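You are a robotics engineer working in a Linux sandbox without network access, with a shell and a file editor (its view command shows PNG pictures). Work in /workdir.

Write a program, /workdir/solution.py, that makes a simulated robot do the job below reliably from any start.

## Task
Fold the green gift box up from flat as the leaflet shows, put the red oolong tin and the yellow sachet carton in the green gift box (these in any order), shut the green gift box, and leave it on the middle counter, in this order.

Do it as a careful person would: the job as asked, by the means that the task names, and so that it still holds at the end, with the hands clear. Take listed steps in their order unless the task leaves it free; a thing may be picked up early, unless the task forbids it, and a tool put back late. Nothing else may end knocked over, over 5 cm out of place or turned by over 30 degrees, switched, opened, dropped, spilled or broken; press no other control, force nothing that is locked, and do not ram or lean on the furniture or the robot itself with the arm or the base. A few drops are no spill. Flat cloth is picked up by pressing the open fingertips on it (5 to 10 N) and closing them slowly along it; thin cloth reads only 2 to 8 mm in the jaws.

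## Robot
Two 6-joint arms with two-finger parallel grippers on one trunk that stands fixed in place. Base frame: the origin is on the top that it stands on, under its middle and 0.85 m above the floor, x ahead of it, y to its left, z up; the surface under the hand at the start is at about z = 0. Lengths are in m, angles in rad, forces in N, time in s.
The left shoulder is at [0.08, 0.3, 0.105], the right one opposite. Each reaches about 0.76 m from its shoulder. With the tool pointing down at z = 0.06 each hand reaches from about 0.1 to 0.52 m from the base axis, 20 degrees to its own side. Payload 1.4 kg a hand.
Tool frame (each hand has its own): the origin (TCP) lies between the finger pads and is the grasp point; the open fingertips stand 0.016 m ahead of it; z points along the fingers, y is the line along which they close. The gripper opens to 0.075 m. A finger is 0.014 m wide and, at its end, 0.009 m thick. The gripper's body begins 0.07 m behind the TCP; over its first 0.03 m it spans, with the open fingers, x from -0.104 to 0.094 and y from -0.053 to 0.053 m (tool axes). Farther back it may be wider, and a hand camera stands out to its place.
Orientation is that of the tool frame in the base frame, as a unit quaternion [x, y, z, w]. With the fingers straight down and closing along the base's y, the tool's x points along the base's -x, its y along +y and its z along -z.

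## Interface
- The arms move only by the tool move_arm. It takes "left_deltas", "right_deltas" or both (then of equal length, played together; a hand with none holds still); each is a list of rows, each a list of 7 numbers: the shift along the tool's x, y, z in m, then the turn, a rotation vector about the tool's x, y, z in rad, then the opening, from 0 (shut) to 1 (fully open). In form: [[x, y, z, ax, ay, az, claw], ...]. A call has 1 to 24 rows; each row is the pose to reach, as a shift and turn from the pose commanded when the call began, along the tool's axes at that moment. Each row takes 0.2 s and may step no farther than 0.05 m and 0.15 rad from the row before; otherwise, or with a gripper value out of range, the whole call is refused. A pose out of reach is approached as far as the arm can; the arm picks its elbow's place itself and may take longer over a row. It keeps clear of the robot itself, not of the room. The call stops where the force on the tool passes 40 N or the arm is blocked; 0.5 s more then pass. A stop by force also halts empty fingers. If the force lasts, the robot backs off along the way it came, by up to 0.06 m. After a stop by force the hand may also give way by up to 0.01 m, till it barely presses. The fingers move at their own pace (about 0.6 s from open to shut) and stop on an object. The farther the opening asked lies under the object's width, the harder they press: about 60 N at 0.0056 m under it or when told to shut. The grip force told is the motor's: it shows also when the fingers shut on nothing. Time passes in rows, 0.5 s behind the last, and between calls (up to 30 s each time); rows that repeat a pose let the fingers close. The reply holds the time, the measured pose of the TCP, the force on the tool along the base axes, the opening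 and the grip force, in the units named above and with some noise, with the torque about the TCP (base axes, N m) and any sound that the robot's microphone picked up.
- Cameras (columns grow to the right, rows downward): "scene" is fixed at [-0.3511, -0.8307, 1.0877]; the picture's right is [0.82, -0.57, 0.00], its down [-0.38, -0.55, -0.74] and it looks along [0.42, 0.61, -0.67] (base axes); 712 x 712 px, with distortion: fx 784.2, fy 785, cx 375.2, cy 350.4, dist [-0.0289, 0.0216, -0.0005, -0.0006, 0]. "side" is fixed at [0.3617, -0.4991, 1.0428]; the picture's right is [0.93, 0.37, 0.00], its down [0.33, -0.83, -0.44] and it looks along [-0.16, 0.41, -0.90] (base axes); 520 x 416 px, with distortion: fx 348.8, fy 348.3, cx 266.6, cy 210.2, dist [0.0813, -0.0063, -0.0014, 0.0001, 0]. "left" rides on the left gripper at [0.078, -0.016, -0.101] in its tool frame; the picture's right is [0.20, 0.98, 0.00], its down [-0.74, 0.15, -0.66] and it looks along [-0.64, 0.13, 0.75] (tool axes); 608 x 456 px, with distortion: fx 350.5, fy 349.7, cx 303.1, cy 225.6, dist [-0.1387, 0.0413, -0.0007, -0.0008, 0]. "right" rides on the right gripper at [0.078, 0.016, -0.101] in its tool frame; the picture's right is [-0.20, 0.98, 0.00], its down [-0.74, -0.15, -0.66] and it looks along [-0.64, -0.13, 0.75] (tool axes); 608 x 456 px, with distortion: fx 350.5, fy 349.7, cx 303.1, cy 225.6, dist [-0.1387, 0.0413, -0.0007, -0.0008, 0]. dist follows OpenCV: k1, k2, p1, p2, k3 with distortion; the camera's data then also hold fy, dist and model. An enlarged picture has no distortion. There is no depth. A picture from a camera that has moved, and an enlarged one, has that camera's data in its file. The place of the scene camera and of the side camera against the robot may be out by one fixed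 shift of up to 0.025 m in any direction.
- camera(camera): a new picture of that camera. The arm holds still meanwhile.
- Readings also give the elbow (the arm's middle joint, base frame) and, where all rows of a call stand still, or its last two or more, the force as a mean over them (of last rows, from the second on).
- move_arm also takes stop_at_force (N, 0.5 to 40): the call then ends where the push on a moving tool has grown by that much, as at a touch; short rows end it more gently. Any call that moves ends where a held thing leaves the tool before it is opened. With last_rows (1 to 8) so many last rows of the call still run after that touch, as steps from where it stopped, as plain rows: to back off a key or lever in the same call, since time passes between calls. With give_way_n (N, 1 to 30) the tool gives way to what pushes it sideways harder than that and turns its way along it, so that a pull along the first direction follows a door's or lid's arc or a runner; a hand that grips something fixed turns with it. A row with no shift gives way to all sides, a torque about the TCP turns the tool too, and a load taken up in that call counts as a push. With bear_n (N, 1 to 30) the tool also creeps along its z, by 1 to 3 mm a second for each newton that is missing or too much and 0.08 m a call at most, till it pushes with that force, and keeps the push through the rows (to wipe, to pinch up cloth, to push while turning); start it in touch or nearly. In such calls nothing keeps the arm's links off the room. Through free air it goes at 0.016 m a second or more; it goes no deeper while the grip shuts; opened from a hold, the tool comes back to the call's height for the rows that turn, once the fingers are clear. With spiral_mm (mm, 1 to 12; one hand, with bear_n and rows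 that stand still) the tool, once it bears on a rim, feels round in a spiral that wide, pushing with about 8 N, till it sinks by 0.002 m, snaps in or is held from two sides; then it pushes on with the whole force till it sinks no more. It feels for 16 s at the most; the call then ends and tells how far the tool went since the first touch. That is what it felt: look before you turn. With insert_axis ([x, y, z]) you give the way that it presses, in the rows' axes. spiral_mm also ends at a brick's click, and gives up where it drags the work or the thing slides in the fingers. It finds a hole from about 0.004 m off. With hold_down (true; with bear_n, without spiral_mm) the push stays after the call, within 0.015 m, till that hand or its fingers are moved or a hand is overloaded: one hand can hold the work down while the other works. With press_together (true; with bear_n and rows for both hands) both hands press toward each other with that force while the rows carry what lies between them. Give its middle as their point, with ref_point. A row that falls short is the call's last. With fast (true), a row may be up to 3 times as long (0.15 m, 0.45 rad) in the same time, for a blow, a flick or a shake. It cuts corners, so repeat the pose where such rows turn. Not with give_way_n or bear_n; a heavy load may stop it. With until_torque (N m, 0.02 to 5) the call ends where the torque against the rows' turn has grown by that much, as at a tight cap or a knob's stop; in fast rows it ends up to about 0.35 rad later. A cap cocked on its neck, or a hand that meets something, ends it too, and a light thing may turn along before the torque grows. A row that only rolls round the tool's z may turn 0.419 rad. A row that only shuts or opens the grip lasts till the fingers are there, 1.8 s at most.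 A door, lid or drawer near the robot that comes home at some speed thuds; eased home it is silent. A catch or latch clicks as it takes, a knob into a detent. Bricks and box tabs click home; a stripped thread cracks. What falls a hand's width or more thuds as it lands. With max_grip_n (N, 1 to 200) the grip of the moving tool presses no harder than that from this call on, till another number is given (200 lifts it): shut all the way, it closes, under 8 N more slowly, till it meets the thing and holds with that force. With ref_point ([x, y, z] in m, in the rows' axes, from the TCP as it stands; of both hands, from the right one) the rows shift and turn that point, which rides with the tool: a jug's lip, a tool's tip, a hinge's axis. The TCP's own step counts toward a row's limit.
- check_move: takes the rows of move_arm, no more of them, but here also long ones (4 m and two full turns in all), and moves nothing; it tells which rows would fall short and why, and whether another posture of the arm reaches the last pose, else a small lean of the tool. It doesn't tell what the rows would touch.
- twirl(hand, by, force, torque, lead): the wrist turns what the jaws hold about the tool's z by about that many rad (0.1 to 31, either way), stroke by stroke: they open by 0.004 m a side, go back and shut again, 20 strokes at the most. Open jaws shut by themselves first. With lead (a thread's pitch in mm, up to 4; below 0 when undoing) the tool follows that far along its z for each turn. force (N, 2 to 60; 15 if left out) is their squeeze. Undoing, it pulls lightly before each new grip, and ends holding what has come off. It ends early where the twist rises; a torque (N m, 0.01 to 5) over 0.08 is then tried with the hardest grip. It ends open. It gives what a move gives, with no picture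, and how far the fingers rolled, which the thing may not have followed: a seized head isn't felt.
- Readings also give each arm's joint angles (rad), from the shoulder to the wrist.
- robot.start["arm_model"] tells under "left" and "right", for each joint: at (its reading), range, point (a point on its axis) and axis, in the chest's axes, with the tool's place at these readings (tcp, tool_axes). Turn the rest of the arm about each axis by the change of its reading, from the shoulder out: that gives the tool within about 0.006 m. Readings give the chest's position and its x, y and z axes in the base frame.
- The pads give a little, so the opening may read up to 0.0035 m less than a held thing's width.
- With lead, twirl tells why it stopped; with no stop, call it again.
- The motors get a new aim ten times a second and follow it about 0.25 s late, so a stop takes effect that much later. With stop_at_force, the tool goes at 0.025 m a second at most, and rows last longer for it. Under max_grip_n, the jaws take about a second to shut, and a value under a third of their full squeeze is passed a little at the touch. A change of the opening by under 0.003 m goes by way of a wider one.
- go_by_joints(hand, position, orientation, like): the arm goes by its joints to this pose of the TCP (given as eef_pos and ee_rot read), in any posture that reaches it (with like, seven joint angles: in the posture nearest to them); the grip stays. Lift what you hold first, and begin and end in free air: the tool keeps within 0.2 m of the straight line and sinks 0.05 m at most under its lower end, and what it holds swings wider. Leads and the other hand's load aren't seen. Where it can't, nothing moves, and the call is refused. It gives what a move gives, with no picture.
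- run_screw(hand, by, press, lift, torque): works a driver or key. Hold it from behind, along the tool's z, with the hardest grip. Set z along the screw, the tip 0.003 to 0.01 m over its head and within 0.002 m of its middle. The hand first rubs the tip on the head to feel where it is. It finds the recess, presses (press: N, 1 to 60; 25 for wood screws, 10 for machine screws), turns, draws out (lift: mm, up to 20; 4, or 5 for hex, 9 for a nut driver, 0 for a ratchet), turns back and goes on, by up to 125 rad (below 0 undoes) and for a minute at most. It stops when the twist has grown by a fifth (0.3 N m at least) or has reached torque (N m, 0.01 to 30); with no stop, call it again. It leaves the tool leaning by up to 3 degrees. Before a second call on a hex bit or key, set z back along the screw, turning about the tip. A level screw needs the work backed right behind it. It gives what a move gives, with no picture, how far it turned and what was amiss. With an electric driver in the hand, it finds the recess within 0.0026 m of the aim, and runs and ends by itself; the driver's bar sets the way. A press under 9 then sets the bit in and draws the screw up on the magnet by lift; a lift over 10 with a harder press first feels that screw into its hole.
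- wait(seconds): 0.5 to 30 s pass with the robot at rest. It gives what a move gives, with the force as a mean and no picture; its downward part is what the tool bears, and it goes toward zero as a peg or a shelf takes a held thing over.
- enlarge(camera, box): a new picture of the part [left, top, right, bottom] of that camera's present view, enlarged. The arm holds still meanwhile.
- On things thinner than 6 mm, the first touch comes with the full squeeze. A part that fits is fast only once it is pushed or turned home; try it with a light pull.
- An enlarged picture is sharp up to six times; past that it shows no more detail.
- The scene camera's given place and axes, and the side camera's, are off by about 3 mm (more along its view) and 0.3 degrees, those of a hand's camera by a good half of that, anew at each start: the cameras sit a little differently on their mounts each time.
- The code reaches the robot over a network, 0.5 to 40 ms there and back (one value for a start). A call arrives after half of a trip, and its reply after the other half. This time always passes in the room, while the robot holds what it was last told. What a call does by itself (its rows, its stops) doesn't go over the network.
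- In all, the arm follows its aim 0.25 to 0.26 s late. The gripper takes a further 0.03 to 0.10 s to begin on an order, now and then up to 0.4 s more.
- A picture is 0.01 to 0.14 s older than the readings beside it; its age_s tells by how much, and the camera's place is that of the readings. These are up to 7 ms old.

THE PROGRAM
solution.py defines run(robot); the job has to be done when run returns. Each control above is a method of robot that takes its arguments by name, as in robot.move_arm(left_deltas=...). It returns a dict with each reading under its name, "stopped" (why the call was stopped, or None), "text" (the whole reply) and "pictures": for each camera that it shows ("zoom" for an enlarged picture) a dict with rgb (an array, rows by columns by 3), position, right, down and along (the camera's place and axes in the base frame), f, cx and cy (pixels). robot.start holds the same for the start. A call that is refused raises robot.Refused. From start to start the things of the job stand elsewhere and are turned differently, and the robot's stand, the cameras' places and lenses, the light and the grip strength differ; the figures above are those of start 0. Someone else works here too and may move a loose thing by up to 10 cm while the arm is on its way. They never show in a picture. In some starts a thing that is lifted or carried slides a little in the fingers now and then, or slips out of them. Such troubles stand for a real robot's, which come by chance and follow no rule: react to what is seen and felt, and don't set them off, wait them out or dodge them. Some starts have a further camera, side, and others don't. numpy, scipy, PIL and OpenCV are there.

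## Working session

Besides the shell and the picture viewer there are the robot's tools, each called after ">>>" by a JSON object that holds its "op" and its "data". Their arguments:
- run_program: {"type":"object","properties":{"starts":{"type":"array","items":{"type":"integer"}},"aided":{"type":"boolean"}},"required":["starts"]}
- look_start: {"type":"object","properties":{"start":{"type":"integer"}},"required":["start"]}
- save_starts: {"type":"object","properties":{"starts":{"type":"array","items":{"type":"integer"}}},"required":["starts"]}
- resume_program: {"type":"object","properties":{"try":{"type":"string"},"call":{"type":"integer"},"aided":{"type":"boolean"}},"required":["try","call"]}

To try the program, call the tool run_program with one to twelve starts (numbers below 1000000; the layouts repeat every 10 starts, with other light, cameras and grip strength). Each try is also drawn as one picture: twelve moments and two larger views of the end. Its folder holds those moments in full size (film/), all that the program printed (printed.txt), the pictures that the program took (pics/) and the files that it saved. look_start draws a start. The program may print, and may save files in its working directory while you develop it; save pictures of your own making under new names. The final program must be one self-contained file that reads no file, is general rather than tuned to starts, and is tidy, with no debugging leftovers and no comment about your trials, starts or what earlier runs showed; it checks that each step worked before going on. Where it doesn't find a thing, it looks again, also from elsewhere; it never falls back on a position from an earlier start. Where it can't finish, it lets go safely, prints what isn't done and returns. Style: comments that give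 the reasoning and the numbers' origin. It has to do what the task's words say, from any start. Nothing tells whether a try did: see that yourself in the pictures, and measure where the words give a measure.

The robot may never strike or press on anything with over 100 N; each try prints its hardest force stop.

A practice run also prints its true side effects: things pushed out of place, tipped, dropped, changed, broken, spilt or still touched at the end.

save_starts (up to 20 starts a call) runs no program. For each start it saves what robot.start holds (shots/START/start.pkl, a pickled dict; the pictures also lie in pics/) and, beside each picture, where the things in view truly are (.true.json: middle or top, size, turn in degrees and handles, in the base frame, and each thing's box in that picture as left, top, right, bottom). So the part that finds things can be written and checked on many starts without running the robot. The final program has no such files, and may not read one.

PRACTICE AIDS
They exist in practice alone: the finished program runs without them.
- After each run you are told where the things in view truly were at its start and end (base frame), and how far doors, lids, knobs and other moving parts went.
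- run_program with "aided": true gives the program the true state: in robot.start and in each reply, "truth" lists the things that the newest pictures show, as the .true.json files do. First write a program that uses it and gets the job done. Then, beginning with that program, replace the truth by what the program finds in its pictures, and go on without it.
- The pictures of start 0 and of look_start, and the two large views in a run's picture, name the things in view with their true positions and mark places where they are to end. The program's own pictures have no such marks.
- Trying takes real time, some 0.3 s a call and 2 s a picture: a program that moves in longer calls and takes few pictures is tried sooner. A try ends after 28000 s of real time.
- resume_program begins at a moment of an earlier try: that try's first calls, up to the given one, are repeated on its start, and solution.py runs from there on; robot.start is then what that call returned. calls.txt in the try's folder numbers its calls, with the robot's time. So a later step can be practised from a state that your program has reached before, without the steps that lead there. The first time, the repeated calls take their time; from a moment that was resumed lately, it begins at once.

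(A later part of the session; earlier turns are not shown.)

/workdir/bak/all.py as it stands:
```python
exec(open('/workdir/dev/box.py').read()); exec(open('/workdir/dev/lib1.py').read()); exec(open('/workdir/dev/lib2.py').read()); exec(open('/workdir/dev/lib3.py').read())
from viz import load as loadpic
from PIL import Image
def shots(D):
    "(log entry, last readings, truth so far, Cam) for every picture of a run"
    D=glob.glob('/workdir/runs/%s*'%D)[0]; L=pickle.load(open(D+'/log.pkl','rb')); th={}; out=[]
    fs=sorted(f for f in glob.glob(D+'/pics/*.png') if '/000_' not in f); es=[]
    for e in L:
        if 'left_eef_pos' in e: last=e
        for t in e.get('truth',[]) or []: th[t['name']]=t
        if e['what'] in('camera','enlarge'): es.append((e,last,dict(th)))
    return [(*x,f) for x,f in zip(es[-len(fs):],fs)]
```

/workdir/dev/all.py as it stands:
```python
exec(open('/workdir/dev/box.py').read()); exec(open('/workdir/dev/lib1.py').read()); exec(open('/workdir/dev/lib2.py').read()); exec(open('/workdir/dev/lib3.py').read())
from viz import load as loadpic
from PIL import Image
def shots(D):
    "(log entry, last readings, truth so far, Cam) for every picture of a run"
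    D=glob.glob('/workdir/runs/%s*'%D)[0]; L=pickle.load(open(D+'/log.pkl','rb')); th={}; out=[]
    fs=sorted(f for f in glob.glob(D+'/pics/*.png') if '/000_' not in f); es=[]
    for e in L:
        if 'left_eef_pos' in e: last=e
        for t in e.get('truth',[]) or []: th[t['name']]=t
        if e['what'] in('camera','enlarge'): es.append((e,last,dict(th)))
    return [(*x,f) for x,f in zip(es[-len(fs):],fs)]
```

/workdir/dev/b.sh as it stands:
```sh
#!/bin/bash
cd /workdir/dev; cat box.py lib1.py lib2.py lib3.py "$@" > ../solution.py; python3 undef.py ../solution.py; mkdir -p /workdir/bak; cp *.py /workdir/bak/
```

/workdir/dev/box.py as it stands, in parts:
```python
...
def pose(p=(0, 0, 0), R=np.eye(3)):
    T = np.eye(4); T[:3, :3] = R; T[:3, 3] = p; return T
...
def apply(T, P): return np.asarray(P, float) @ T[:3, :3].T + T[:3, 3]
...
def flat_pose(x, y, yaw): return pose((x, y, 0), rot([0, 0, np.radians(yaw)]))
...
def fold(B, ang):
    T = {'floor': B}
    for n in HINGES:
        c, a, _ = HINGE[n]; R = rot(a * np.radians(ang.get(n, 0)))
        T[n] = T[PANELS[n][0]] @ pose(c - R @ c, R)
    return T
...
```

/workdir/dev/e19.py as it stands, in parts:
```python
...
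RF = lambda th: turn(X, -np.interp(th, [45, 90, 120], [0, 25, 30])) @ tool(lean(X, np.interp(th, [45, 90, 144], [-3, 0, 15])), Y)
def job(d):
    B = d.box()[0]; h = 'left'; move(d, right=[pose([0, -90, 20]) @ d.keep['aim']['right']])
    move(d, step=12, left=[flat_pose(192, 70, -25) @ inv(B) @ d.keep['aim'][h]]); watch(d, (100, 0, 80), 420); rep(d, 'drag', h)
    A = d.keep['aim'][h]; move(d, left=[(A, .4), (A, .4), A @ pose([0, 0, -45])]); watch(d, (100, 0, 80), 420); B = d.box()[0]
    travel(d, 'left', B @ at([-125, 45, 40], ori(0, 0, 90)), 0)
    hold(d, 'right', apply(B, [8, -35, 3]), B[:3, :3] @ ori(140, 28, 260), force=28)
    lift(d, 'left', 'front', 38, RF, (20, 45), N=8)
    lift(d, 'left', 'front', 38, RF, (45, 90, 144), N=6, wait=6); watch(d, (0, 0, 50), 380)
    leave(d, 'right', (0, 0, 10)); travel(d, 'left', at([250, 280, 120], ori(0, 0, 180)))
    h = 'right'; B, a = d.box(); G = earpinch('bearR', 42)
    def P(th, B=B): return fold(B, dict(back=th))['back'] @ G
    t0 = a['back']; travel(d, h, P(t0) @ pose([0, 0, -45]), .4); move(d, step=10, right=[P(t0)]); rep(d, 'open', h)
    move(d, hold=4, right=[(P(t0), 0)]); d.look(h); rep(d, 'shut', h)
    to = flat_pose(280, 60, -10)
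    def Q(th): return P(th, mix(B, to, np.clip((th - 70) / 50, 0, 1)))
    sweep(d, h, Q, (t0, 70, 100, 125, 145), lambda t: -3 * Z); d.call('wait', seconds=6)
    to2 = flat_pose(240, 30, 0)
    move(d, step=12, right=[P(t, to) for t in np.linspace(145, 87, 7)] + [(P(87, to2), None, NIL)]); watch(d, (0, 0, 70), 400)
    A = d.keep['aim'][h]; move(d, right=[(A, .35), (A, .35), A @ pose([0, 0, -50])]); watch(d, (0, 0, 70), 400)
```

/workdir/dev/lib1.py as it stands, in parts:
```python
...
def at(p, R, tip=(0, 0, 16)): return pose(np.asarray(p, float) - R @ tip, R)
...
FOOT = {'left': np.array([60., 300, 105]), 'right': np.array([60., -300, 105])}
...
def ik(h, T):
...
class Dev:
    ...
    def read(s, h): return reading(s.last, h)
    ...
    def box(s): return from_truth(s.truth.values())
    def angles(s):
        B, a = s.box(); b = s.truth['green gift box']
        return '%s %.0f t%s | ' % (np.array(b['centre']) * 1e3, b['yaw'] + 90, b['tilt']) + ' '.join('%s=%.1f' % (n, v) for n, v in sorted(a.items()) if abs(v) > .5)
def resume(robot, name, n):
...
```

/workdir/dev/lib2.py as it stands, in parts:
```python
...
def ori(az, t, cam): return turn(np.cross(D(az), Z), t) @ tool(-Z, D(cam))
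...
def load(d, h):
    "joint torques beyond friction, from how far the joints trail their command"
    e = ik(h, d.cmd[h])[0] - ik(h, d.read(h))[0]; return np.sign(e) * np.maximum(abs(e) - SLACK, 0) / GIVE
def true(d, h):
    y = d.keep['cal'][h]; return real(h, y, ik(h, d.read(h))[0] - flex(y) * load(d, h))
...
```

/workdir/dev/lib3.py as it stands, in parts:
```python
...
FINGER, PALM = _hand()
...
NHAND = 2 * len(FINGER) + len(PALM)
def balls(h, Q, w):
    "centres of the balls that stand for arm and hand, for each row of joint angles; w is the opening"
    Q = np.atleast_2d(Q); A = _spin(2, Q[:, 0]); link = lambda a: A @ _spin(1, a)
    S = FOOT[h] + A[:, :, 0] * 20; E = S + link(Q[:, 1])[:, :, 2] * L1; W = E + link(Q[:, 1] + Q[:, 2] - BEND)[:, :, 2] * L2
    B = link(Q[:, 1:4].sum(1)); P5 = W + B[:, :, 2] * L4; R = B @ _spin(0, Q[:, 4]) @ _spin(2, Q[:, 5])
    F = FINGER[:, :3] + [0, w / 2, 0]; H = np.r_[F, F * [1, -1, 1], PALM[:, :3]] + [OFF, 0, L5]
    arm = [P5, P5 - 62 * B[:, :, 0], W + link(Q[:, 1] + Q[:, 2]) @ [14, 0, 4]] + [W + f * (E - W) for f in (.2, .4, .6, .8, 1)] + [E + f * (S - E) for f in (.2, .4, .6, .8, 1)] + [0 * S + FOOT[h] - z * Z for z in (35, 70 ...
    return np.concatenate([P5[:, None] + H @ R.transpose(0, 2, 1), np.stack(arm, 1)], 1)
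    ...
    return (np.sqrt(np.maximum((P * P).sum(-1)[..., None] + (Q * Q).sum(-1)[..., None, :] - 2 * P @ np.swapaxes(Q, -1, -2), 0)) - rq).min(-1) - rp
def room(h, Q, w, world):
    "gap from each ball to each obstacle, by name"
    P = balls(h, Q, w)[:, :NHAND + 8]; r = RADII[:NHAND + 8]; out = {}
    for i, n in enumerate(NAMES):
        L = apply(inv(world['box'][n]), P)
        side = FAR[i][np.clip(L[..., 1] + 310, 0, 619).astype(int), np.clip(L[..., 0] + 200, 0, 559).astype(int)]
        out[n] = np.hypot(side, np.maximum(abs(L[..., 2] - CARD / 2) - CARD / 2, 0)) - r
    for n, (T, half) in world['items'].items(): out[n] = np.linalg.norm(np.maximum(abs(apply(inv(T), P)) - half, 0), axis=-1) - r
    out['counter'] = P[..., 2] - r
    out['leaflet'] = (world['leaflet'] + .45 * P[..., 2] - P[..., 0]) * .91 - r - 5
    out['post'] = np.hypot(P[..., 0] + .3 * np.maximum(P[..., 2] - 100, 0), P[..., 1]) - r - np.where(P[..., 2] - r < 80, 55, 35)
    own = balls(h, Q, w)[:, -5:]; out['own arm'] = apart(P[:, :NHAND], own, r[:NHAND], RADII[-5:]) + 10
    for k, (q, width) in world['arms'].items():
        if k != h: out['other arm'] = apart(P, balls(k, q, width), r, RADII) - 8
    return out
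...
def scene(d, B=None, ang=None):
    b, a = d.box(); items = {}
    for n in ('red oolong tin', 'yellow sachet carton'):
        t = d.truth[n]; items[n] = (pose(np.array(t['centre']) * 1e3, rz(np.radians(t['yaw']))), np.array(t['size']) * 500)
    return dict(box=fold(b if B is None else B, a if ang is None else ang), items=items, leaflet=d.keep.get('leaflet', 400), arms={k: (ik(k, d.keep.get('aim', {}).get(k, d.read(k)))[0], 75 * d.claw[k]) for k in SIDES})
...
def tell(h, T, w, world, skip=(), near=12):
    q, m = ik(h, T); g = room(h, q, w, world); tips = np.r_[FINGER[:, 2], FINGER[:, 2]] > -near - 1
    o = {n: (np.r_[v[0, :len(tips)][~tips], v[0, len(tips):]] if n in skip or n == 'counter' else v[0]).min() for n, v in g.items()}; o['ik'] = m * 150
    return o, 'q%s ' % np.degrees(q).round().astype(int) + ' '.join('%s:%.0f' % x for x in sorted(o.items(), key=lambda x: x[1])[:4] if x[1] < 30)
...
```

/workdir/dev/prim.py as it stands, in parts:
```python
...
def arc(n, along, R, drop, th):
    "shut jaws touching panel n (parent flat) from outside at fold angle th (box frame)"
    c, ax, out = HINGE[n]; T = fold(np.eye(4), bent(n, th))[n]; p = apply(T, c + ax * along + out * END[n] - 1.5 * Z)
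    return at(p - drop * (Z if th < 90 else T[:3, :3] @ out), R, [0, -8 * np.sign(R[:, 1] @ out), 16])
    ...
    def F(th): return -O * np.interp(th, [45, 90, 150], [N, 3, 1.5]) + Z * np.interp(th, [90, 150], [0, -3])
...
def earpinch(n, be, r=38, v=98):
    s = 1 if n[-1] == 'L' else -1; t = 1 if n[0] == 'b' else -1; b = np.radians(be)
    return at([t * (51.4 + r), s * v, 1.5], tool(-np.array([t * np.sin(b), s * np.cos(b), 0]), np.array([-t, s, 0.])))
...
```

View /workdir/start0/pics/000_scene.png

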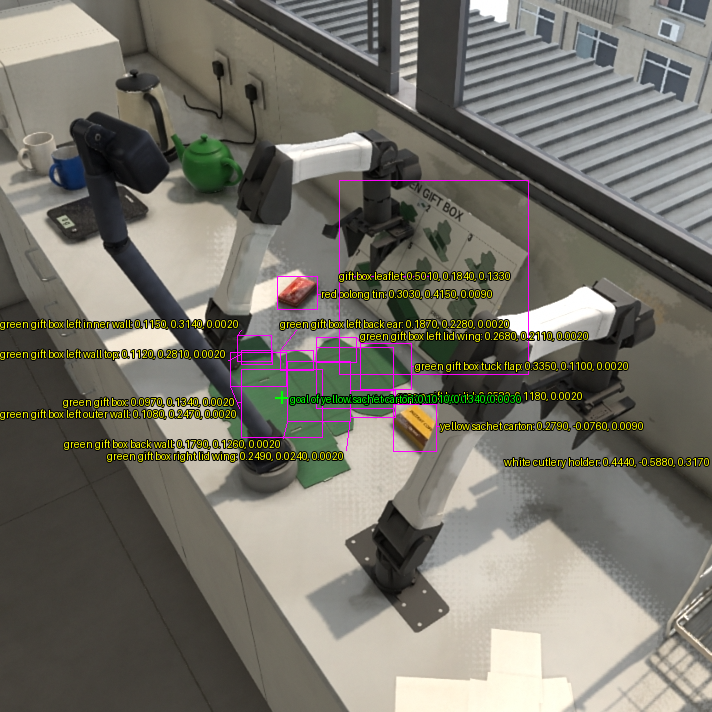

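```bash
cd /workdir; ls runs | tail -8; cat dev/body2.py; cat dev/cal5.py; cat dev/mont.py; cat runs/041*/printed.txt; python3 -c "
import json;d=json.load(open('shots/9/pics/000_scene.true.json'));print(json.dumps(d)[:3000])"
```

```text
035_start9
036_start9
037_start9
038_start9
039_start9
040_start9
041_start9
042_start9
from all import *
from scipy.optimize import least_squares
data=pickle.load(open('body2.pkl','rb')); n=NHAND+3; grp=np.r_[[0]*38,[1]*20,2,2,3,3,3,4,5,6]
def seg(P,a,b):
    u=b-a; t=np.clip(((P-a)*u).sum(-1)/(u*u).sum(-1),0,1); return np.linalg.norm(P-a-t[...,None]*u,axis=-1)
def mk(data,w):
    A=np.array([balls(h,ik(h,T)[0],w)[0] for h,p,T in data]); F=np.array([FOOT[h] for h,p,T in data])[:,None]; P=A[:,:n]; E=A[:,NHAND+7,None]; S=A[:,NHAND+12,None]
    def gap(x,k=None,arg=False):
        Dm=np.stack([seg(P,F-100*Z,F+x[0]*Z)-x[1],seg(P,S,E)-x[2],np.linalg.norm(P-x[3]*Z,axis=-1)-x[4],seg(P,np.array([x[5],0,60]),np.array([x[6],0,400]))-x[7],np.linalg.norm(P-F*[1,1,0]-x[8]*X-x[9]*Z,axis=-1)-x[10]],2)-(RADII[:n]+x[11:][grp])[:,None]
        if arg: return np.bincount(Dm.min(1).argmin(1)),np.bincount(grp[Dm.min(2).argmin(1)])
        Dm=Dm.reshape(len(P),-1); return Dm.min(1) if k is None else Dm.min(1)-k*np.log(np.exp(-(Dm-Dm.min(1)[:,None])/k).sum(1))
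    return gap
for w in (75,40,0):
    gap=mk(data,w); x=x0=np.r_[-4,60,45,30,50,12,-111,25,-97,-35,170,np.zeros(7)]
    for k in (3,1,.3): x=least_squares(lambda x:np.r_[gap(x,k),(x-x0)[:11]/40,x[11:]/3],x,loss='soft_l1',f_scale=3,max_nfev=20).x
    g=gap(x); print(w,np.mean(abs(g)).round(1),np.percentile(g,[2,10,25,50,75,90,98]),x.round().astype(int),gap(x,arg=True))
    L=pickle.load(open('/workdir/runs/041_start9/log.pkl','rb'))[-1]; print('  041',mk([('left',0,reading(L,'left'))],0)(x),mk([('left',0,reading(L,'left'))],w)(x))
exec(open('cal4.py').read().split('print(np.array')[0])
keys=['q','mount','sag','base','brot']; SG=dict(q=[1,1,1,3,3,3],mount=[1.5]*3,base=[12,6,4],sag=[.05,.05,.3,.3],brot=[.3,.5]); MU=dict(q=[0,0,.7,0,0,0],mount=[-1.4,.6,-1.3],base=[0,0,0],sag=[.07,.05,.7,.7],brot=[-.1,-.6])
res={}
for name,good in arms:
    A=np.array([np.hstack([r['F'][k] for k in keys]) for r in good]); W=np.array([r['W'] for r in good]); e=np.array([r['e'] for r in good])
    sg=np.concatenate([SG[k] for k in keys]); mu=np.concatenate([MU[k] for k in keys]); w=np.ones(len(good))
    for it in range(4):
        x=np.linalg.lstsq(np.r_[np.vstack(W@A*w[:,None,None]),np.diag(1/sg)],np.r_[((W@e[...,None])[...,0]*w[:,None]).ravel(),mu/sg],rcond=None)[0]
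        o=A@x-e; c=np.sum((W@o[...,None])**2,(1,2)); w=1/np.sqrt(1+c/12)
    h=good[0]['h']
    def rs(y,raw=False):
        o=[]
        for r in good:
            T=real(h,y,r['qq'])@pose(y[6:9]); o.append(np.r_[T[:3,3]-r['T'][:3,3],rv(T[:3,:3]@r['T'][:3,:3].T)])
        o=np.array(o)
        return o if raw else np.r_[((W@o[...,None])[...,0]*w[:,None]).ravel(),(y-mu)/sg]
    x=least_squares(rs,x).x
    print(name,len(good),1.48*np.median(abs(rs(x,1)),0)*[1,1,1,57,57,57],x.round(1))
    res.setdefault(int(name[0]),{})[h]=x
pickle.dump(res,open('cal.pkl','wb'))
import sys,glob,os
from PIL import Image, ImageDraw
def mont(fs,out='/tmp/m.png',cols=3,w=600,gamma=1.0):
    ims=[Image.open(f).convert('RGB') for f in fs]
    ims=[i.resize((w,int(w*i.size[1]/i.size[0])),Image.LANCZOS) for i in ims]
    h=max(i.size[1] for i in ims)
    W=Image.new('RGB',(w*min(cols,len(ims)),h*((len(ims)+cols-1)//cols)))
    for j,(i,f) in enumerate(zip(ims,fs)):
        if gamma!=1: i=i.point(lambda v:255*(v/255)**gamma)
        ImageDraw.Draw(i).text((4,4),os.path.basename(f),fill=(255,255,0))
        W.paste(i,((j%cols)*w,(j//cols)*h))
    W.save(out)
if __name__=='__main__':
    a=sys.argv[1:]; kw={}
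    while '=' in a[0]:
        k,v=a.pop(0).split('='); kw[k]=v if k=='out' else float(v) if k=='gamma' else int(v)
    mont(a,**kw)
    [183.  82.   7.] -23 t3 | back=41.2 bearL=-1.5 bearR=0.8 innerR=0.9 lid=2.6 outerL=0.6 outerR=0.9 topR=1.1 tuck=62.0 wingR=-9.9
65 drag l [163.2  -9.3 133.1] e[-2.  5. -1.] r[-0.  1.  1.] F[-4.  5. -2.] w2 [183.  82.   7.] -23 t3 | back=41.2 bearL=-1.5 bearR=0.8 innerR=0.9 lid=2.6 outerL=0.6 outerR=0.9 topR=1.1 tuck=62.0 wingR=-9.9
    [183.  82.   2.] -24 t0 | back=37.2 bearL=-1.5 bearR=0.8 innerR=0.9 lid=0.9 outerL=0.6 outerR=-1.4 topR=1.1 tuck=50.0 wingR=-9.9
70 touch right -3.1 F8
71 hold r [  6.2 -36.3   2.5] e[-2. -0. -2.] r[0. 0. 0.] F[ 0.  1. 23.] w0 [183.  82.   2.] -24 t0 | back=37.2 bearL=-1.5 bearR=0.8 fearL=1.2 fearR=1.3 innerR=0.9 lid=0.9 topR=1.1 tuck=50.0 wingR=-9.9
73 seen l [ 4.8  2.8 15.9] [ 0.8  7.9 -1.1] 0.55 77
74 touch left -1.6 F23
NOTE 75 left hand out of reach, approached as far as the arm can: row 1 (row 1: the arm would meet the robot's body; short by 0.008 m and 0.017 rad)
FAILED Short() [('run', 460), ('job', 495), ('lift', 447), ('move', 291), ('go', 223)]
{"time_s": 0.0, "things": [{"name": "green gift box", "centre": [0.133, 0.069, 0.002], "size": [0.166, 0.103, 0.003], "yaw": -102.0, "tilt": 0, "foot_top_z": [0.0, 0.003], "box": [287, 373, 359, 430]}, {"name": "red oolong tin", "centre": [0.289, 0.321, 0.009], "size": [0.088, 0.052, 0.017], "yaw": 114.0, "tilt": 0, "foot_top_z": [0.0, 0.017], "box": [267, 312, 310, 334]}, {"name": "green gift box inside", "top": [0.137, 0.068, 0.003], "size": [0.122, 0.076], "yaw": -102.0}, {"name": "yellow sachet carton", "centre": [0.372, -0.156, 0.009], "size": [0.094, 0.055, 0.017], "yaw": 23.0, "tilt": 0, "foot_top_z": [0.0, 0.017], "box": [470, 376, 489, 410]}, {"name":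 "middle counter", "top": [0.23, 0.02, 0.0], "size": [1.04, 0.64], "yaw": -90.0}, {"name": "gift box leaflet", "centre": [0.504, 0.117, 0.133], "size": [0.42, 0.193, 0.265], "yaw": -90.0, "tilt": 0, "foot_top_z": [0.0, 0.265], "box": [323, 189, 509, 367]}, {"name": "green gift box left lid wing", "centre": [0.311, 0.128, 0.002], "handles": [[0.325, 0.147, 0.002]], "moves": "turns", "axis": [0.98, -0.2, 0.0], "pivot": [0.305, 0.106, 0.002], "now": 0.0, "shut_open": [90.0, 0.0], "box": [340, 344, 375, 365]}, {"name": "green gift box left back ear", "centre": [0.233, 0.153, 0.002], "handles": [[0.232, 0.17, 0.002]], "moves": "turns", "axis": [0.98, -0.2, 0.0], "pivot": [0.23, 0.13, 0.002], "now": 0.0, "shut_open": [90.0, 0.0], "box": [307, 356, 339, 373]}, {"name": "green gift box left inner wall", "centre": [0.17, 0.246, 0.002], "handles": [[0.174, 0.268, 0.002]], "moves": "turns", "axis": [0.98, -0.2, 0.0], "pivot": [0.164, 0.217, 0.002], "now": -0.0, "shut_open": [90.0, 0.0], "box": [248, 346, 298, 374]}, {"name": "green gift box left wall top", "centre": [0.163, 0.213, 0.002], "moves": "turns", "axis": [0.98, -0.2, 0.0], "pivot": [0.162, 0.21, 0.002], "now": -0.0, "shut_open": [90.0, 0.0], "box": [260, 358, 299, 375]}, {"name": "green gift box left outer wall", "centre": [0.156, 0.18, 0.002], "moves": "turns", "axis": [0.98, -0.2, 0.0], "pivot": [0.15, 0.15, 0.002], "now": -0.0, "shut_open": [90.0, 0.0], "box": [259, 359, 315, 385]}, {"name": "green gift box right lid wing", "centre": [0.273, -0.057, 0.002], "handles": [[0.278, -0.08, 0.002]], "moves": "turns", "axis": [-0.98, 0.2, 0.0], "pivot": [0.275, -0.035, 0.002], "now": 0.0, "shut_open": [90.0, 0.0], "box": [380, 383, 422, 404]}, {"name": "green gift box tuck flap", "centre": [0.367, 0.02, 0.002], "handles": [[0.386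, 0.016, 0.002]], "moves": "turns", "axis": [-0.2, -0.98, 0.0], "pivot": [0.34, 0.025, 0.002], "now": -0.0, "shut_open": [90.0, 0.0], "box": [379, 345, 431, 381]}, {"name": "green gift box lid", "centre": [0.292, 0.035, 0.002], "moves": "turns", "axis": [-0.2, -0.98, 0.0], "pivot": [0.243, 0.046, 0.002], "now": -0.0, "shut_open": [90.0, 0.0], "box": [341, 350, 417, 398]}, {"name": "green gift box back wall", "centre": [0.213, 0.052, 0.002], "moves": "turns", "axis": [-0.2, -0.98, 0.0], "pivot": [0.183, 0.058, 0.002], "now"
```

```bash
cd /workdir/dev; python3 - <<'E'
s=open('lib3.py').read()
a=s.index("    out['post'] =");b=s.index("    for k, (q, width) in world['arms']")
s=s[:a]+'''    A = balls(h, Q, 75); P75 = A[:, :NHAND + 3]; F = FOOT[h]
    out['body'] = np.min([rod(P75, F - 100 * Z, F - 31 * Z) - 62, rod(P75, A[:, NHAND + 12, None], A[:, NHAND + 7, None]) - 45, rod(P75, 26 * Z, 27 * Z) - 50,
                          rod(P75, np.array([16, 0, 60]), np.array([-116, 0, 400])) - 19, np.linalg.norm(P75 - [-17, F[1], -2], axis=-1) - 138], 0) - r[:NHAND + 3] - PAD
'''+s[b:]
s=s.replace("def room(","""PAD = np.r_[[7] * 2 * len(FINGER), [0] * 20, 9, 9, -7, -7, -7, 0, 0, -7]
def rod(P, a, b):
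    u = b - a; t = np.clip(((P - a) * u).sum(-1) / (u * u).sum(-1), 0, 1); return np.linalg.norm(P - a - t[..., None] * u, axis=-1)
def room(""")
open('lib3.py','w').write(s)
E
cat > t.py <<'E'
from all import *
exec(open('prim.py').read())
d=resume(None,'037_start9',62); print(d.angles()); print(d.keep['aim'])
exec(open('e19.py').read().split('def job')[0])
B0,a=d.box(); a=dict(back=37,tuck=50)
for P1 in [(192,70,-25),(200,50,-25),(205,55,-20),(210,50,-10),(210,40,-15),(220,40,0),(200,30,-20),(220,50,-20)]:
  B=flat_pose(*P1); W=scene(d,B,a); W['items']={}; W['arms']['right']=(ik('right',at(apply(B,[8,-35,3]),B[:3,:3]@ori(140,28,260)))[0],0)
  print(P1)
  for al in (38,):
    for th in (0,45,90,144):
      W['box']=fold(B,dict(a,front=th)); T=B@pose([-8*(th==0),0,0])@arc('front',al,RF(th),0 if th==0 else 13,th); print('  ',al,th,tell('left',T,0,W,('front',))[1])
  W['arms']={}; G=earpinch('bearR',42)
  print('   hold',tell('right',at(apply(B,[8,-35,3]),B[:3,:3]@ori(140,28,260)),0,W,('floor',))[1])
  W['box']=fold(B,dict(a,front=87)); print('   ear',tell('right',W['box']['back']@G,30,W,('bearR',),40)[1])
E
python3 t.py
```

```text
[ 99. 109.   4.] 0 t1 | back=43.0 bearL=-1.5 bearR=0.8 innerR=0.6 lid=3.3 outerL=0.9 outerR=1.5 topR=-0.6 tuck=60.6 wingR=-9.9
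{'left': array([[  0. ,   1. ,   0.3, 248.6],
       [  1. ,  -0. ,  -0.1, 110.8],
       [ -0.1,   0.3,  -1. , 148.9],
       [  0. ,   0. ,   0. ,   1. ]]), 'right': array([[  -0.8,   -0.6,   -0. ,  214.2],
       [  -0.6,    0.8,    0.3, -186.3],
       [  -0.2,    0.2,   -1. ,   76.9],
       [   0. ,    0. ,    0. ,    1. ]])}
(192, 70, -25)
   38 0 q[-83 -13 142  53   3  32] body:-9 front:27 counter:29
   38 45 q[-77 -13 134  61   2  38] front:14 body:17 other arm:25
   38 90 q[-51 -25 137  56  22  61] front:14 other arm:22 fearL:27
   38 144 q[-49 -31 149  35  20  57] other arm:12 floor:22 front:23 fearL:30
   hold q[ 57  17 112  34 -23   6] front:9 floor:22 counter:25 lid:27
   ear q[ 23   6 145   4 -63  -1] wingR:4 counter:11 back:22 lid:24
(200, 50, -25)
   38 0 q[-82  -8 138  52   3  33] body:13 front:27 counter:29
   38 45 q[-76  -8 130  60   2  39] front:14 other arm:23
   38 90 q[-53 -20 134  53  22  59] front:14 other arm:26 fearL:27
   38 144 q[-51 -25 146  31  19  55] other arm:12 floor:22 front:23 fearL:30
   hold q[ 54  15 115  35 -24   2] front:9 floor:22 counter:25 lid:27
   ear q[ 18   7 142  15 -65 -11] wingR:4 counter:11 back:22 lid:24
(205, 55, -20)
   38 0 q[-82  -7 137  52   3  28] body:17 front:27 counter:29
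   38 45 q[-76  -7 129  59   2  34] front:14 other arm:25
   38 90 q[-53 -21 136  51  21  54] front:14 fearL:27 other arm:28
   38 144 q[-52 -27 147  30  16  50] other arm:12 floor:22 front:23 fearL:30
   hold q[ 54  19 110  39 -25  -4] front:9 floor:22 counter:25 lid:27
   ear q[ 19  15 131  26 -66 -21] wingR:4 counter:11 leaflet:15 back:22
(210, 50, -10)
   38 0 q[-82  -2 132  51   3  18] body:-0 front:27 counter:29
   38 45 q[-77  -2 125  59   3  23] front:14 body:27
   38 90 q[-58 -22 136  46  16  39] front:14 other arm:22 fearL:27
   38 144 q[-57 -27 148  27   8  36] other arm:12 floor:22 front:23 fearL:30
   hold q[ 52  23 104  47 -27 -16] front:9 floor:22 counter:25 lid:27
   ear q[ 20  29 110  54 -66 -44] leaflet:-37 wingR:4 counter:11 back:22
(210, 40, -15)
   38 0 q[-82  -2 132  51   3  23] body:3 front:27 counter:29
   38 45 q[-77  -2 125  59   3  28] front:14 body:29 other arm:29
   38 90 q[-57 -19 134  47  18  45] front:14 other arm:24 fearL:27
   38 144 q[-56 -24 146  26  11  42] other arm:12 floor:22 front:23 fearL:30
   hold q[ 51  20 109  43 -27 -12] front:9 floor:22 counter:25 lid:27
   ear q[ 17  23 119  46 -66 -39] leaflet:-18 wingR:4 counter:11 back:22
(220, 40, 0)
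   38 0 q[-81   5 125  50   3   9] body:-5 front:27 counter:29
   38 45 q[-76   3 119  58   3  14] front:14 body:29
   38 90 q[-62 -19 135  42  12  26] front:14 other arm:25 fearL:27
   38 144 q[-62 -23 146  24   0  24] other arm:12 floor:22 front:23 fearL:30
   hold q[ 50  28  97  55 -28 -30] front:9 tuck:18 floor:22 counter:25
   ear q[ 20  44  87  80 -62 -63] leaflet:-82 wingR:4 counter:11 ik:20
(200, 30, -20)
   38 0 q[-84  -2 132  51   3  26] body:4 front:27 counter:29
   38 45 q[-78  -2 124  59   3  32] front:14 body:24 other arm:27
   38 90 q[-59 -17 133  48  19  49] front:14 other arm:27 fearL:27
   38 144 q[-57 -22 145  27  13  45] other arm:12 floor:22 front:23 fearL:30
   hold q[ 52  15 116  38 -26  -6] front:9 floor:22 counter:25 lid:27
   ear q[ 14  15 131  37 -66 -32] wingR:4 counter:11 leaflet:13 back:22
(220, 50, -20)
   38 0 q[-78  -5 135  52   3  32] body:26 front:27 counter:29
   38 45 q[-73  -5 127  59   2  37] front:14 other arm:22
   38 90 q[-51 -18 133  51  21  57] front:14 fearL:27 other arm:27
   38 144 q[-49 -23 145  29  17  52] other arm:12 floor:22 front:23 fearL:30
   hold q[ 51  20 108  41 -26  -6] front:9 floor:22 counter:25 lid:27
   ear q[ 17  18 127  32 -66 -25] leaflet:-1 wingR:4 counter:11 back:22
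```

```bash
cd /workdir/dev; sed -i 's/flat_pose(192, 70, -25)/flat_pose(213, 40, -28)/' e19.py; ./b.sh prim.py e19.py
```

```text
built
```

>>> {"op": "resume_program", "data": {"try": "037_start9", "call": 62, "aided": true}}

```text
start 9: the program ran to its end; ended at 204 s after 55 calls; force stops 0; side effects: none; picture: runs/043_start9/film.png
truly, at the start (base frame, m): green gift box middle [0.133, 0.069, 0.002], turned -102.0 degrees; red oolong tin middle [0.289, 0.321, 0.009], turned 114.0 degrees; green gift box inside top [0.137, 0.068, 0.003], turned -102.0 degrees; yellow sachet carton middle [0.372, -0.156, 0.009], turned 23.0 degrees; middle counter top [0.23, 0.02, 0.0], turned -90.0 degrees; gift box leaflet middle [0.504, 0.117, 0.133], turned -90.0 degrees; green gift box left lid wing middle [0.311, 0.128, 0.002], turned to 0.0 degrees (shut 90.0, open 0.0); green gift box left back ear middle [0.233, 0.153, 0.002], turned to 0.0 degrees (shut 90.0, open 0.0); green gift box left inner wall middle [0.17, 0.246, 0.002], turned to -0.0 degrees (shut 90.0, open 0.0); green gift box left wall top middle [0.163, 0.213, 0.002], turned to -0.0 degrees (shut 90.0, open 0.0); green gift box left outer wall middle [0.156, 0.18, 0.002], turned to -0.0 degrees (shut 90.0, open 0.0); green gift box right lid wing middle [0.273, -0.057, 0.002], turned to 0.0 degrees (shut 90.0, open 0.0); green gift box tuck flap middle [0.367, 0.02, 0.002], turned to -0.0 degrees (shut 90.0, open 0.0); green gift box lid middle [0.292, 0.035, 0.002], turned to -0.0 degrees (shut 90.0, open 0.0); green gift box back wall middle [0.213, 0.052, 0.002], turned to -0.0 degrees (shut 90.0, open 0.0); green gift box right back ear middle [0.191, -0.048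, 0.002], turned to 0.0 degrees (shut 90.0, open 0.0)
truly, at the end (base frame, m): green gift box middle [0.27, 0.046, 0.002], turned -104.0 degrees; red oolong tin middle [0.301, 0.336, 0.009], turned 128.0 degrees; green gift box inside top [0.274, 0.045, 0.004], turned -104.0 degrees; yellow sachet carton middle [0.372, -0.156, 0.009], turned 23.0 degrees; middle counter top [0.23, 0.02, 0.0], turned -90.0 degrees; green gift box right lid wing middle [0.32, -0.062, 0.112], turned to -5.3 degrees (shut 90.0, open 0.0); green gift box right back ear middle [0.301, -0.067, 0.032], turned to 0.7 degrees (shut 90.0, open 0.0); green gift box right wall top middle [0.234, -0.097, 0.002], turned to 1.1 degrees (shut 90.0, open 0.0); green gift box right inner wall middle [0.226, -0.129, 0.002], turned to 0.8 degrees (shut 90.0, open 0.0); green gift box right outer wall middle [0.243, -0.064, 0.003], turned to -2.4 degrees (shut 90.0, open 0.0); green gift box right front ear middle [0.189, -0.038, 0.032], turned to -10.8 degrees (shut 90.0, open 0.0); green gift box lid middle [0.341, 0.03, 0.111], turned to -0.4 degrees (shut 90.0, open 0.0); green gift box back wall middle [0.326, 0.033, 0.033], turned to 79.1 degrees (shut 90.0, open 0.0); green gift box left front ear middle [0.238, 0.16, 0.03], turned to -10.8 degrees (shut 90.0, open 0.0); green gift box left inner wall middle [0.314, 0.222, 0.002], turned to -0.0 degrees (shut 90.0, open 0.0); green gift box left wall top middle [0.306, 0.19, 0.002], turned to 0.1 degrees (shut 90.0, open 0.0)
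truly, parts that move: green gift box left lid wing turns from 90 (shut) to 0 (open) degrees: 0 at the start, 0 to 0.3 on the way, 0.2 at the end; green gift box left back ear turns from 90 (shut) to 0 (open) degrees: 0 at the start, -1.5 to 0 on the way, -1.4 at the end; green gift box left inner wall turns from 90 (shut) to 0 (open) degrees: -0 at the start, -0.1 to -0 on the way, -0 at the end; green gift box left wall top turns from 90 (shut) to 0 (open) degrees: -0 at the start, -0 to 0.1 on the way, 0.1 at the end; green gift box left outer wall turns from 90 (shut) to 0 (open) degrees: -0 at the start, -0 to 0.9 on the way, 0.2 at the end; green gift box right lid wing turns from 90 (shut) to 0 (open) degrees: 0 at the start, -9.9 to 2.2 on the way, -5.3 at the end; green gift box tuck flap turns from 90 (shut) to 0 (open) degrees: -0 at the start, -0 to 62.8 on the way, 49.9 at the end; green gift box lid turns from 90 (shut) to 0 (open) degrees: -0 at the start, -0.4 to 4.7 on the way, -0.4 at the end
fearR=1.3 front=49.6 innerR=0.9 lid=0.8 topR=1.0 tuck=50.0 wingR=-9.9
90 90 l [-57.1  39.2  44.2] e[ 3. -2. -0.] r[-1. -1.  1.] F[-4.  1. -0.] w0 [206.  52.   2.] -28 t0 | back=36.7 bearL=-1.4 bearR=0.8 fearL=1.2 fearR=1.3 front=95.5 innerR=0.9 lid=0.8 topR=1.0 tuck=50.0 wingR=-9.9
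92 144 l [-28.7  36.8  25.4] e[-8.  2.  1.] r[-0.  2. -1.] F[-3.  6. 14.] w0 [206.  52.   2.] -28 t0 | back=36.7 bearL=-1.4 bearR=0.8 fearL=-14.3 fearR=-14.3 front=142.6 innerR=0.9 lid=0.8 topR=1.0 tuck=50.0 wingR=-9.9
95 rest l [-92.7  40.3  71.9] e[-1.  3.  1.] r[0. 0. 0.] F[-1.  0. -2.] w0 [206.  52.   2.] -29 t0 | back=36.7 bearL=-1.4 bearR=0.8 fearL=-10.9 fearR=-10.9 front=85.1 innerR=0.8 lid=0.7 topR=1.0 tuck=50.0 wingR=-9.9
    [206.  52.   2.] -29 t0 | back=36.7 bearL=-1.4 bearR=0.8 fearL=-10.9 fearR=-10.9 front=85.1 innerR=0.8 lid=0.7 topR=1.0 tuck=50.0 wingR=-9.9
102 open r [  79.7 -104.3   23.3] e[-4.  1. -1.] r[0. 0. 1.] F[ 0. -2.  3.] w30 [205.  58.   2.] -28 t0 | back=36.1 bearL=-1.4 bearR=0.8 fearL=-10.9 fearR=-10.9 front=85.1 innerR=0.8 lid=0.7 outerR=-0.9 topR=1.0 tuck=49.9 wingR=-9.9
104 shut r [  80.9 -102.5   24.3] e[-2.  2.  0.] r[ 0. -0.  0.] F[ 1. -2.  1.] w2 [205.  58.   2.] -28 t0 | back=36.6 bearL=-1.4 fearL=-10.9 fearR=-10.9 front=85.1 innerR=0.8 lid=0.8 topR=1.0 tuck=49.9 wingR=-2.2
106 70 r [  62.6 -103.5   37.7] e[-4.  1.  1.] r[1. 0. 1.] F[3. 1. 2.] w2 [204.  58.   2.] -28 t1 | back=69.2 bearL=-1.4 fearL=-10.9 fearR=-10.9 front=84.9 innerR=0.8 lid=1.0 outerR=-2.2 topR=1.0 tuck=49.9 wingR=-2.1
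108 100 r [  41.3 -103.9   38.6] e[-10.   6.  -0.] r[2. 2. 2.] F[-0. -1.  5.] w2 [233.  66.   2.] -11 t0 | back=97.2 bearL=-1.4 bearR=5.5 fearL=-10.9 fearR=-10.9 front=84.8 innerR=0.8 lid=1.6 outerR=-1.6 topR=1.0 tuck=49.9 wingR=2.2
110 125 r [  26.5 -104.    31.1] e[-11.   8.  -1.] r[2. 2. 3.] F[-0. -0.  4.] w2 [268.  73.   1.] -7 t0 | back=122.5 bearL=-1.4 bearR=1.7 fearL=-10.9 fearR=-10.9 front=84.4 innerR=0.8 lid=1.5 topR=0.9 tuck=49.9 wingR=-1.0
112 145 r [  21.3 -105.2   30.1] e[-4.  7.  7.] r[3. 0. 1.] F[-3. -2. 11.] w2 [274.  74.   4.] -9 t2 | back=136.8 bearL=-1.4 bearR=-0.6 fearL=-10.9 fearR=-10.9 front=84.3 innerR=0.8 lid=4.7 topR=1.4 tuck=49.9 wingR=1.8
    [271.  46.   3.] -14 t1 | back=88.0 bearL=-1.4 bearR=-13.5 fearL=-10.8 fearR=-10.8 front=84.1 innerR=0.8 outerR=-2.7 topR=1.1 tuck=49.9 wingR=-9.7
    [270.  46.   2.] -14 t1 | back=79.1 bearL=-1.4 bearR=0.7 fearL=-10.8 fearR=-10.8 front=84.1 innerR=0.8 outerR=-2.4 topR=1.1 tuck=49.9 wingR=-5.3
```

```bash
cd /workdir; head -14 runs/043*/printed.txt | cut -c1-200; ls runs/043*/pics; python3 dev/mont.py gamma=0.7 cols=3 w=520 $(ls runs/043*/pics/*zoom*.png | tail -6)
```

```text
    [204.  54.   8.] -27 t3 | back=40.6 bearL=-1.5 bearR=0.8 innerR=0.9 lid=2.5 outerL=0.6 outerR=0.8 topR=1.1 tuck=62.8 wingR=-9.9
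65 drag l [163.9  -7.9 133.4] e[-3.  5. -0.] r[-0.  0.  1.] F[-5.  6. -3.] w2 [204.  54.   8.] -27 t3 | back=40.6 bearL=-1.5 bearR=0.8 innerR=0.9 lid=2.5 outerL=0.6 outerR=0.8 topR=1.1 tuck=62.8 wingR
    [204.  53.   2.] -27 t0 | back=37.3 bearL=-1.5 bearR=0.8 innerR=0.9 lid=0.9 outerL=0.6 outerR=-1.4 topR=1.1 tuck=50.0 wingR=-9.9
70 touch right -3.5 F8
71 hold r [  5.9 -36.2   2.4] e[-2. -0. -2.] r[0. 1. 0.] F[ 0.  2. 22.] w0 [204.  53.   2.] -27 t0 | back=37.3 bearL=-1.5 bearR=0.8 fearL=1.2 fearR=1.3 innerR=0.9 lid=0.9 topR=1.1 tuck=50.0 wingR=-9.9
73 seen l [ 4.7  2.2 14.2] [ 0.6  7.8 -0.9] 0.68 85
74 touch left -1.8 F24
75 pre l [-122.3   38.5    0.5] e[-1.  1.  1.] r[0. 0. 0.] F[-4. -1.  4.] w0 [204.  53.   2.] -27 t0 | back=37.3 bearL=-1.5 bearR=0.8 fearL=1.2 fearR=1.3 innerR=0.9 lid=0.9 topR=1.1 tuck=50.0 wingR=-9
78 20 l [-117.6   36.2   21.6] e[2. 0. 2.] r[-0.  0.  0.] F[-5.  3. -5.] w0 [205.  53.   2.] -28 t0 | back=36.7 bearL=-1.5 bearR=0.8 fearL=1.2 fearR=1.3 front=19.6 innerR=0.9 lid=0.8 topR=1.0 tuck=50.
80 45 l [-103.4   36.9   43.7] e[3. 0. 1.] r[ 0. -1.  0.] F[-8.  7. -0.] w0 [206.  53.   2.] -28 t0 | back=36.7 bearL=-1.5 bearR=0.8 fearL=1.2 fearR=1.3 front=44.9 innerR=0.9 lid=0.8 topR=1.0 tuck=50.
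82 rest l [-132.3   38.5   48.6] e[0. 4. 1.] r[ 0.  0. -0.] F[-1. -1. -2.] w0 [206.  53.   2.] -28 t0 | back=36.7 bearL=-1.4 bearR=0.8 fearL=1.2 fearR=1.3 front=18.8 innerR=0.9 lid=0.8 topR=1.0 tuck=5
84 seen l [-0.8 -0.8  5. ] [0.9 0.4 0.3] 0.12 66
85 pre l [-119.5   39.1    1.9] e[-2.  1. -0.] r[-0.  1.  0.] F[-9.  2.  0.] w0 [206.  53.   2.] -28 t0 | back=36.7 bearL=-1.4 bearR=0.8 fearL=1.2 fearR=1.3 front=20.2 innerR=0.9 lid=0.8 topR=1.0 tuck
88 45 l [-102.6   39.4   27. ] e[ 1. -1.  1.] r[-0.  1. -0.] F[-8.  4. -1.] w0 [206.  52.   2.] -28 t0 | back=36.7 bearL=-1.4 bearR=0.8 fearL=1.2 fearR=1.3 front=49.6 innerR=0.9 lid=0.8 topR=1.0 tuck=
086_zoom.json
086_zoom.png
088_zoom.json
088_zoom.png
095_left.json
095_left.png
101_left.json
101_left.png
103_left.json
103_left.png
106_left.json
106_left.png
108_left.json
108_left.png
113_left.json
113_left.png
115_left.json
115_left.png
117_left.json
117_left.png
121_left.json
121_left.png
122_zoom.json
122_zoom.png
132_right.json
132_right.png
135_zoom.json
135_zoom.png
137_zoom.json
137_zoom.png
139_zoom.json
139_zoom.png
141_zoom.json
141_zoom.png
145_zoom.json
145_zoom.png
147_zoom.json
147_zoom.png
```

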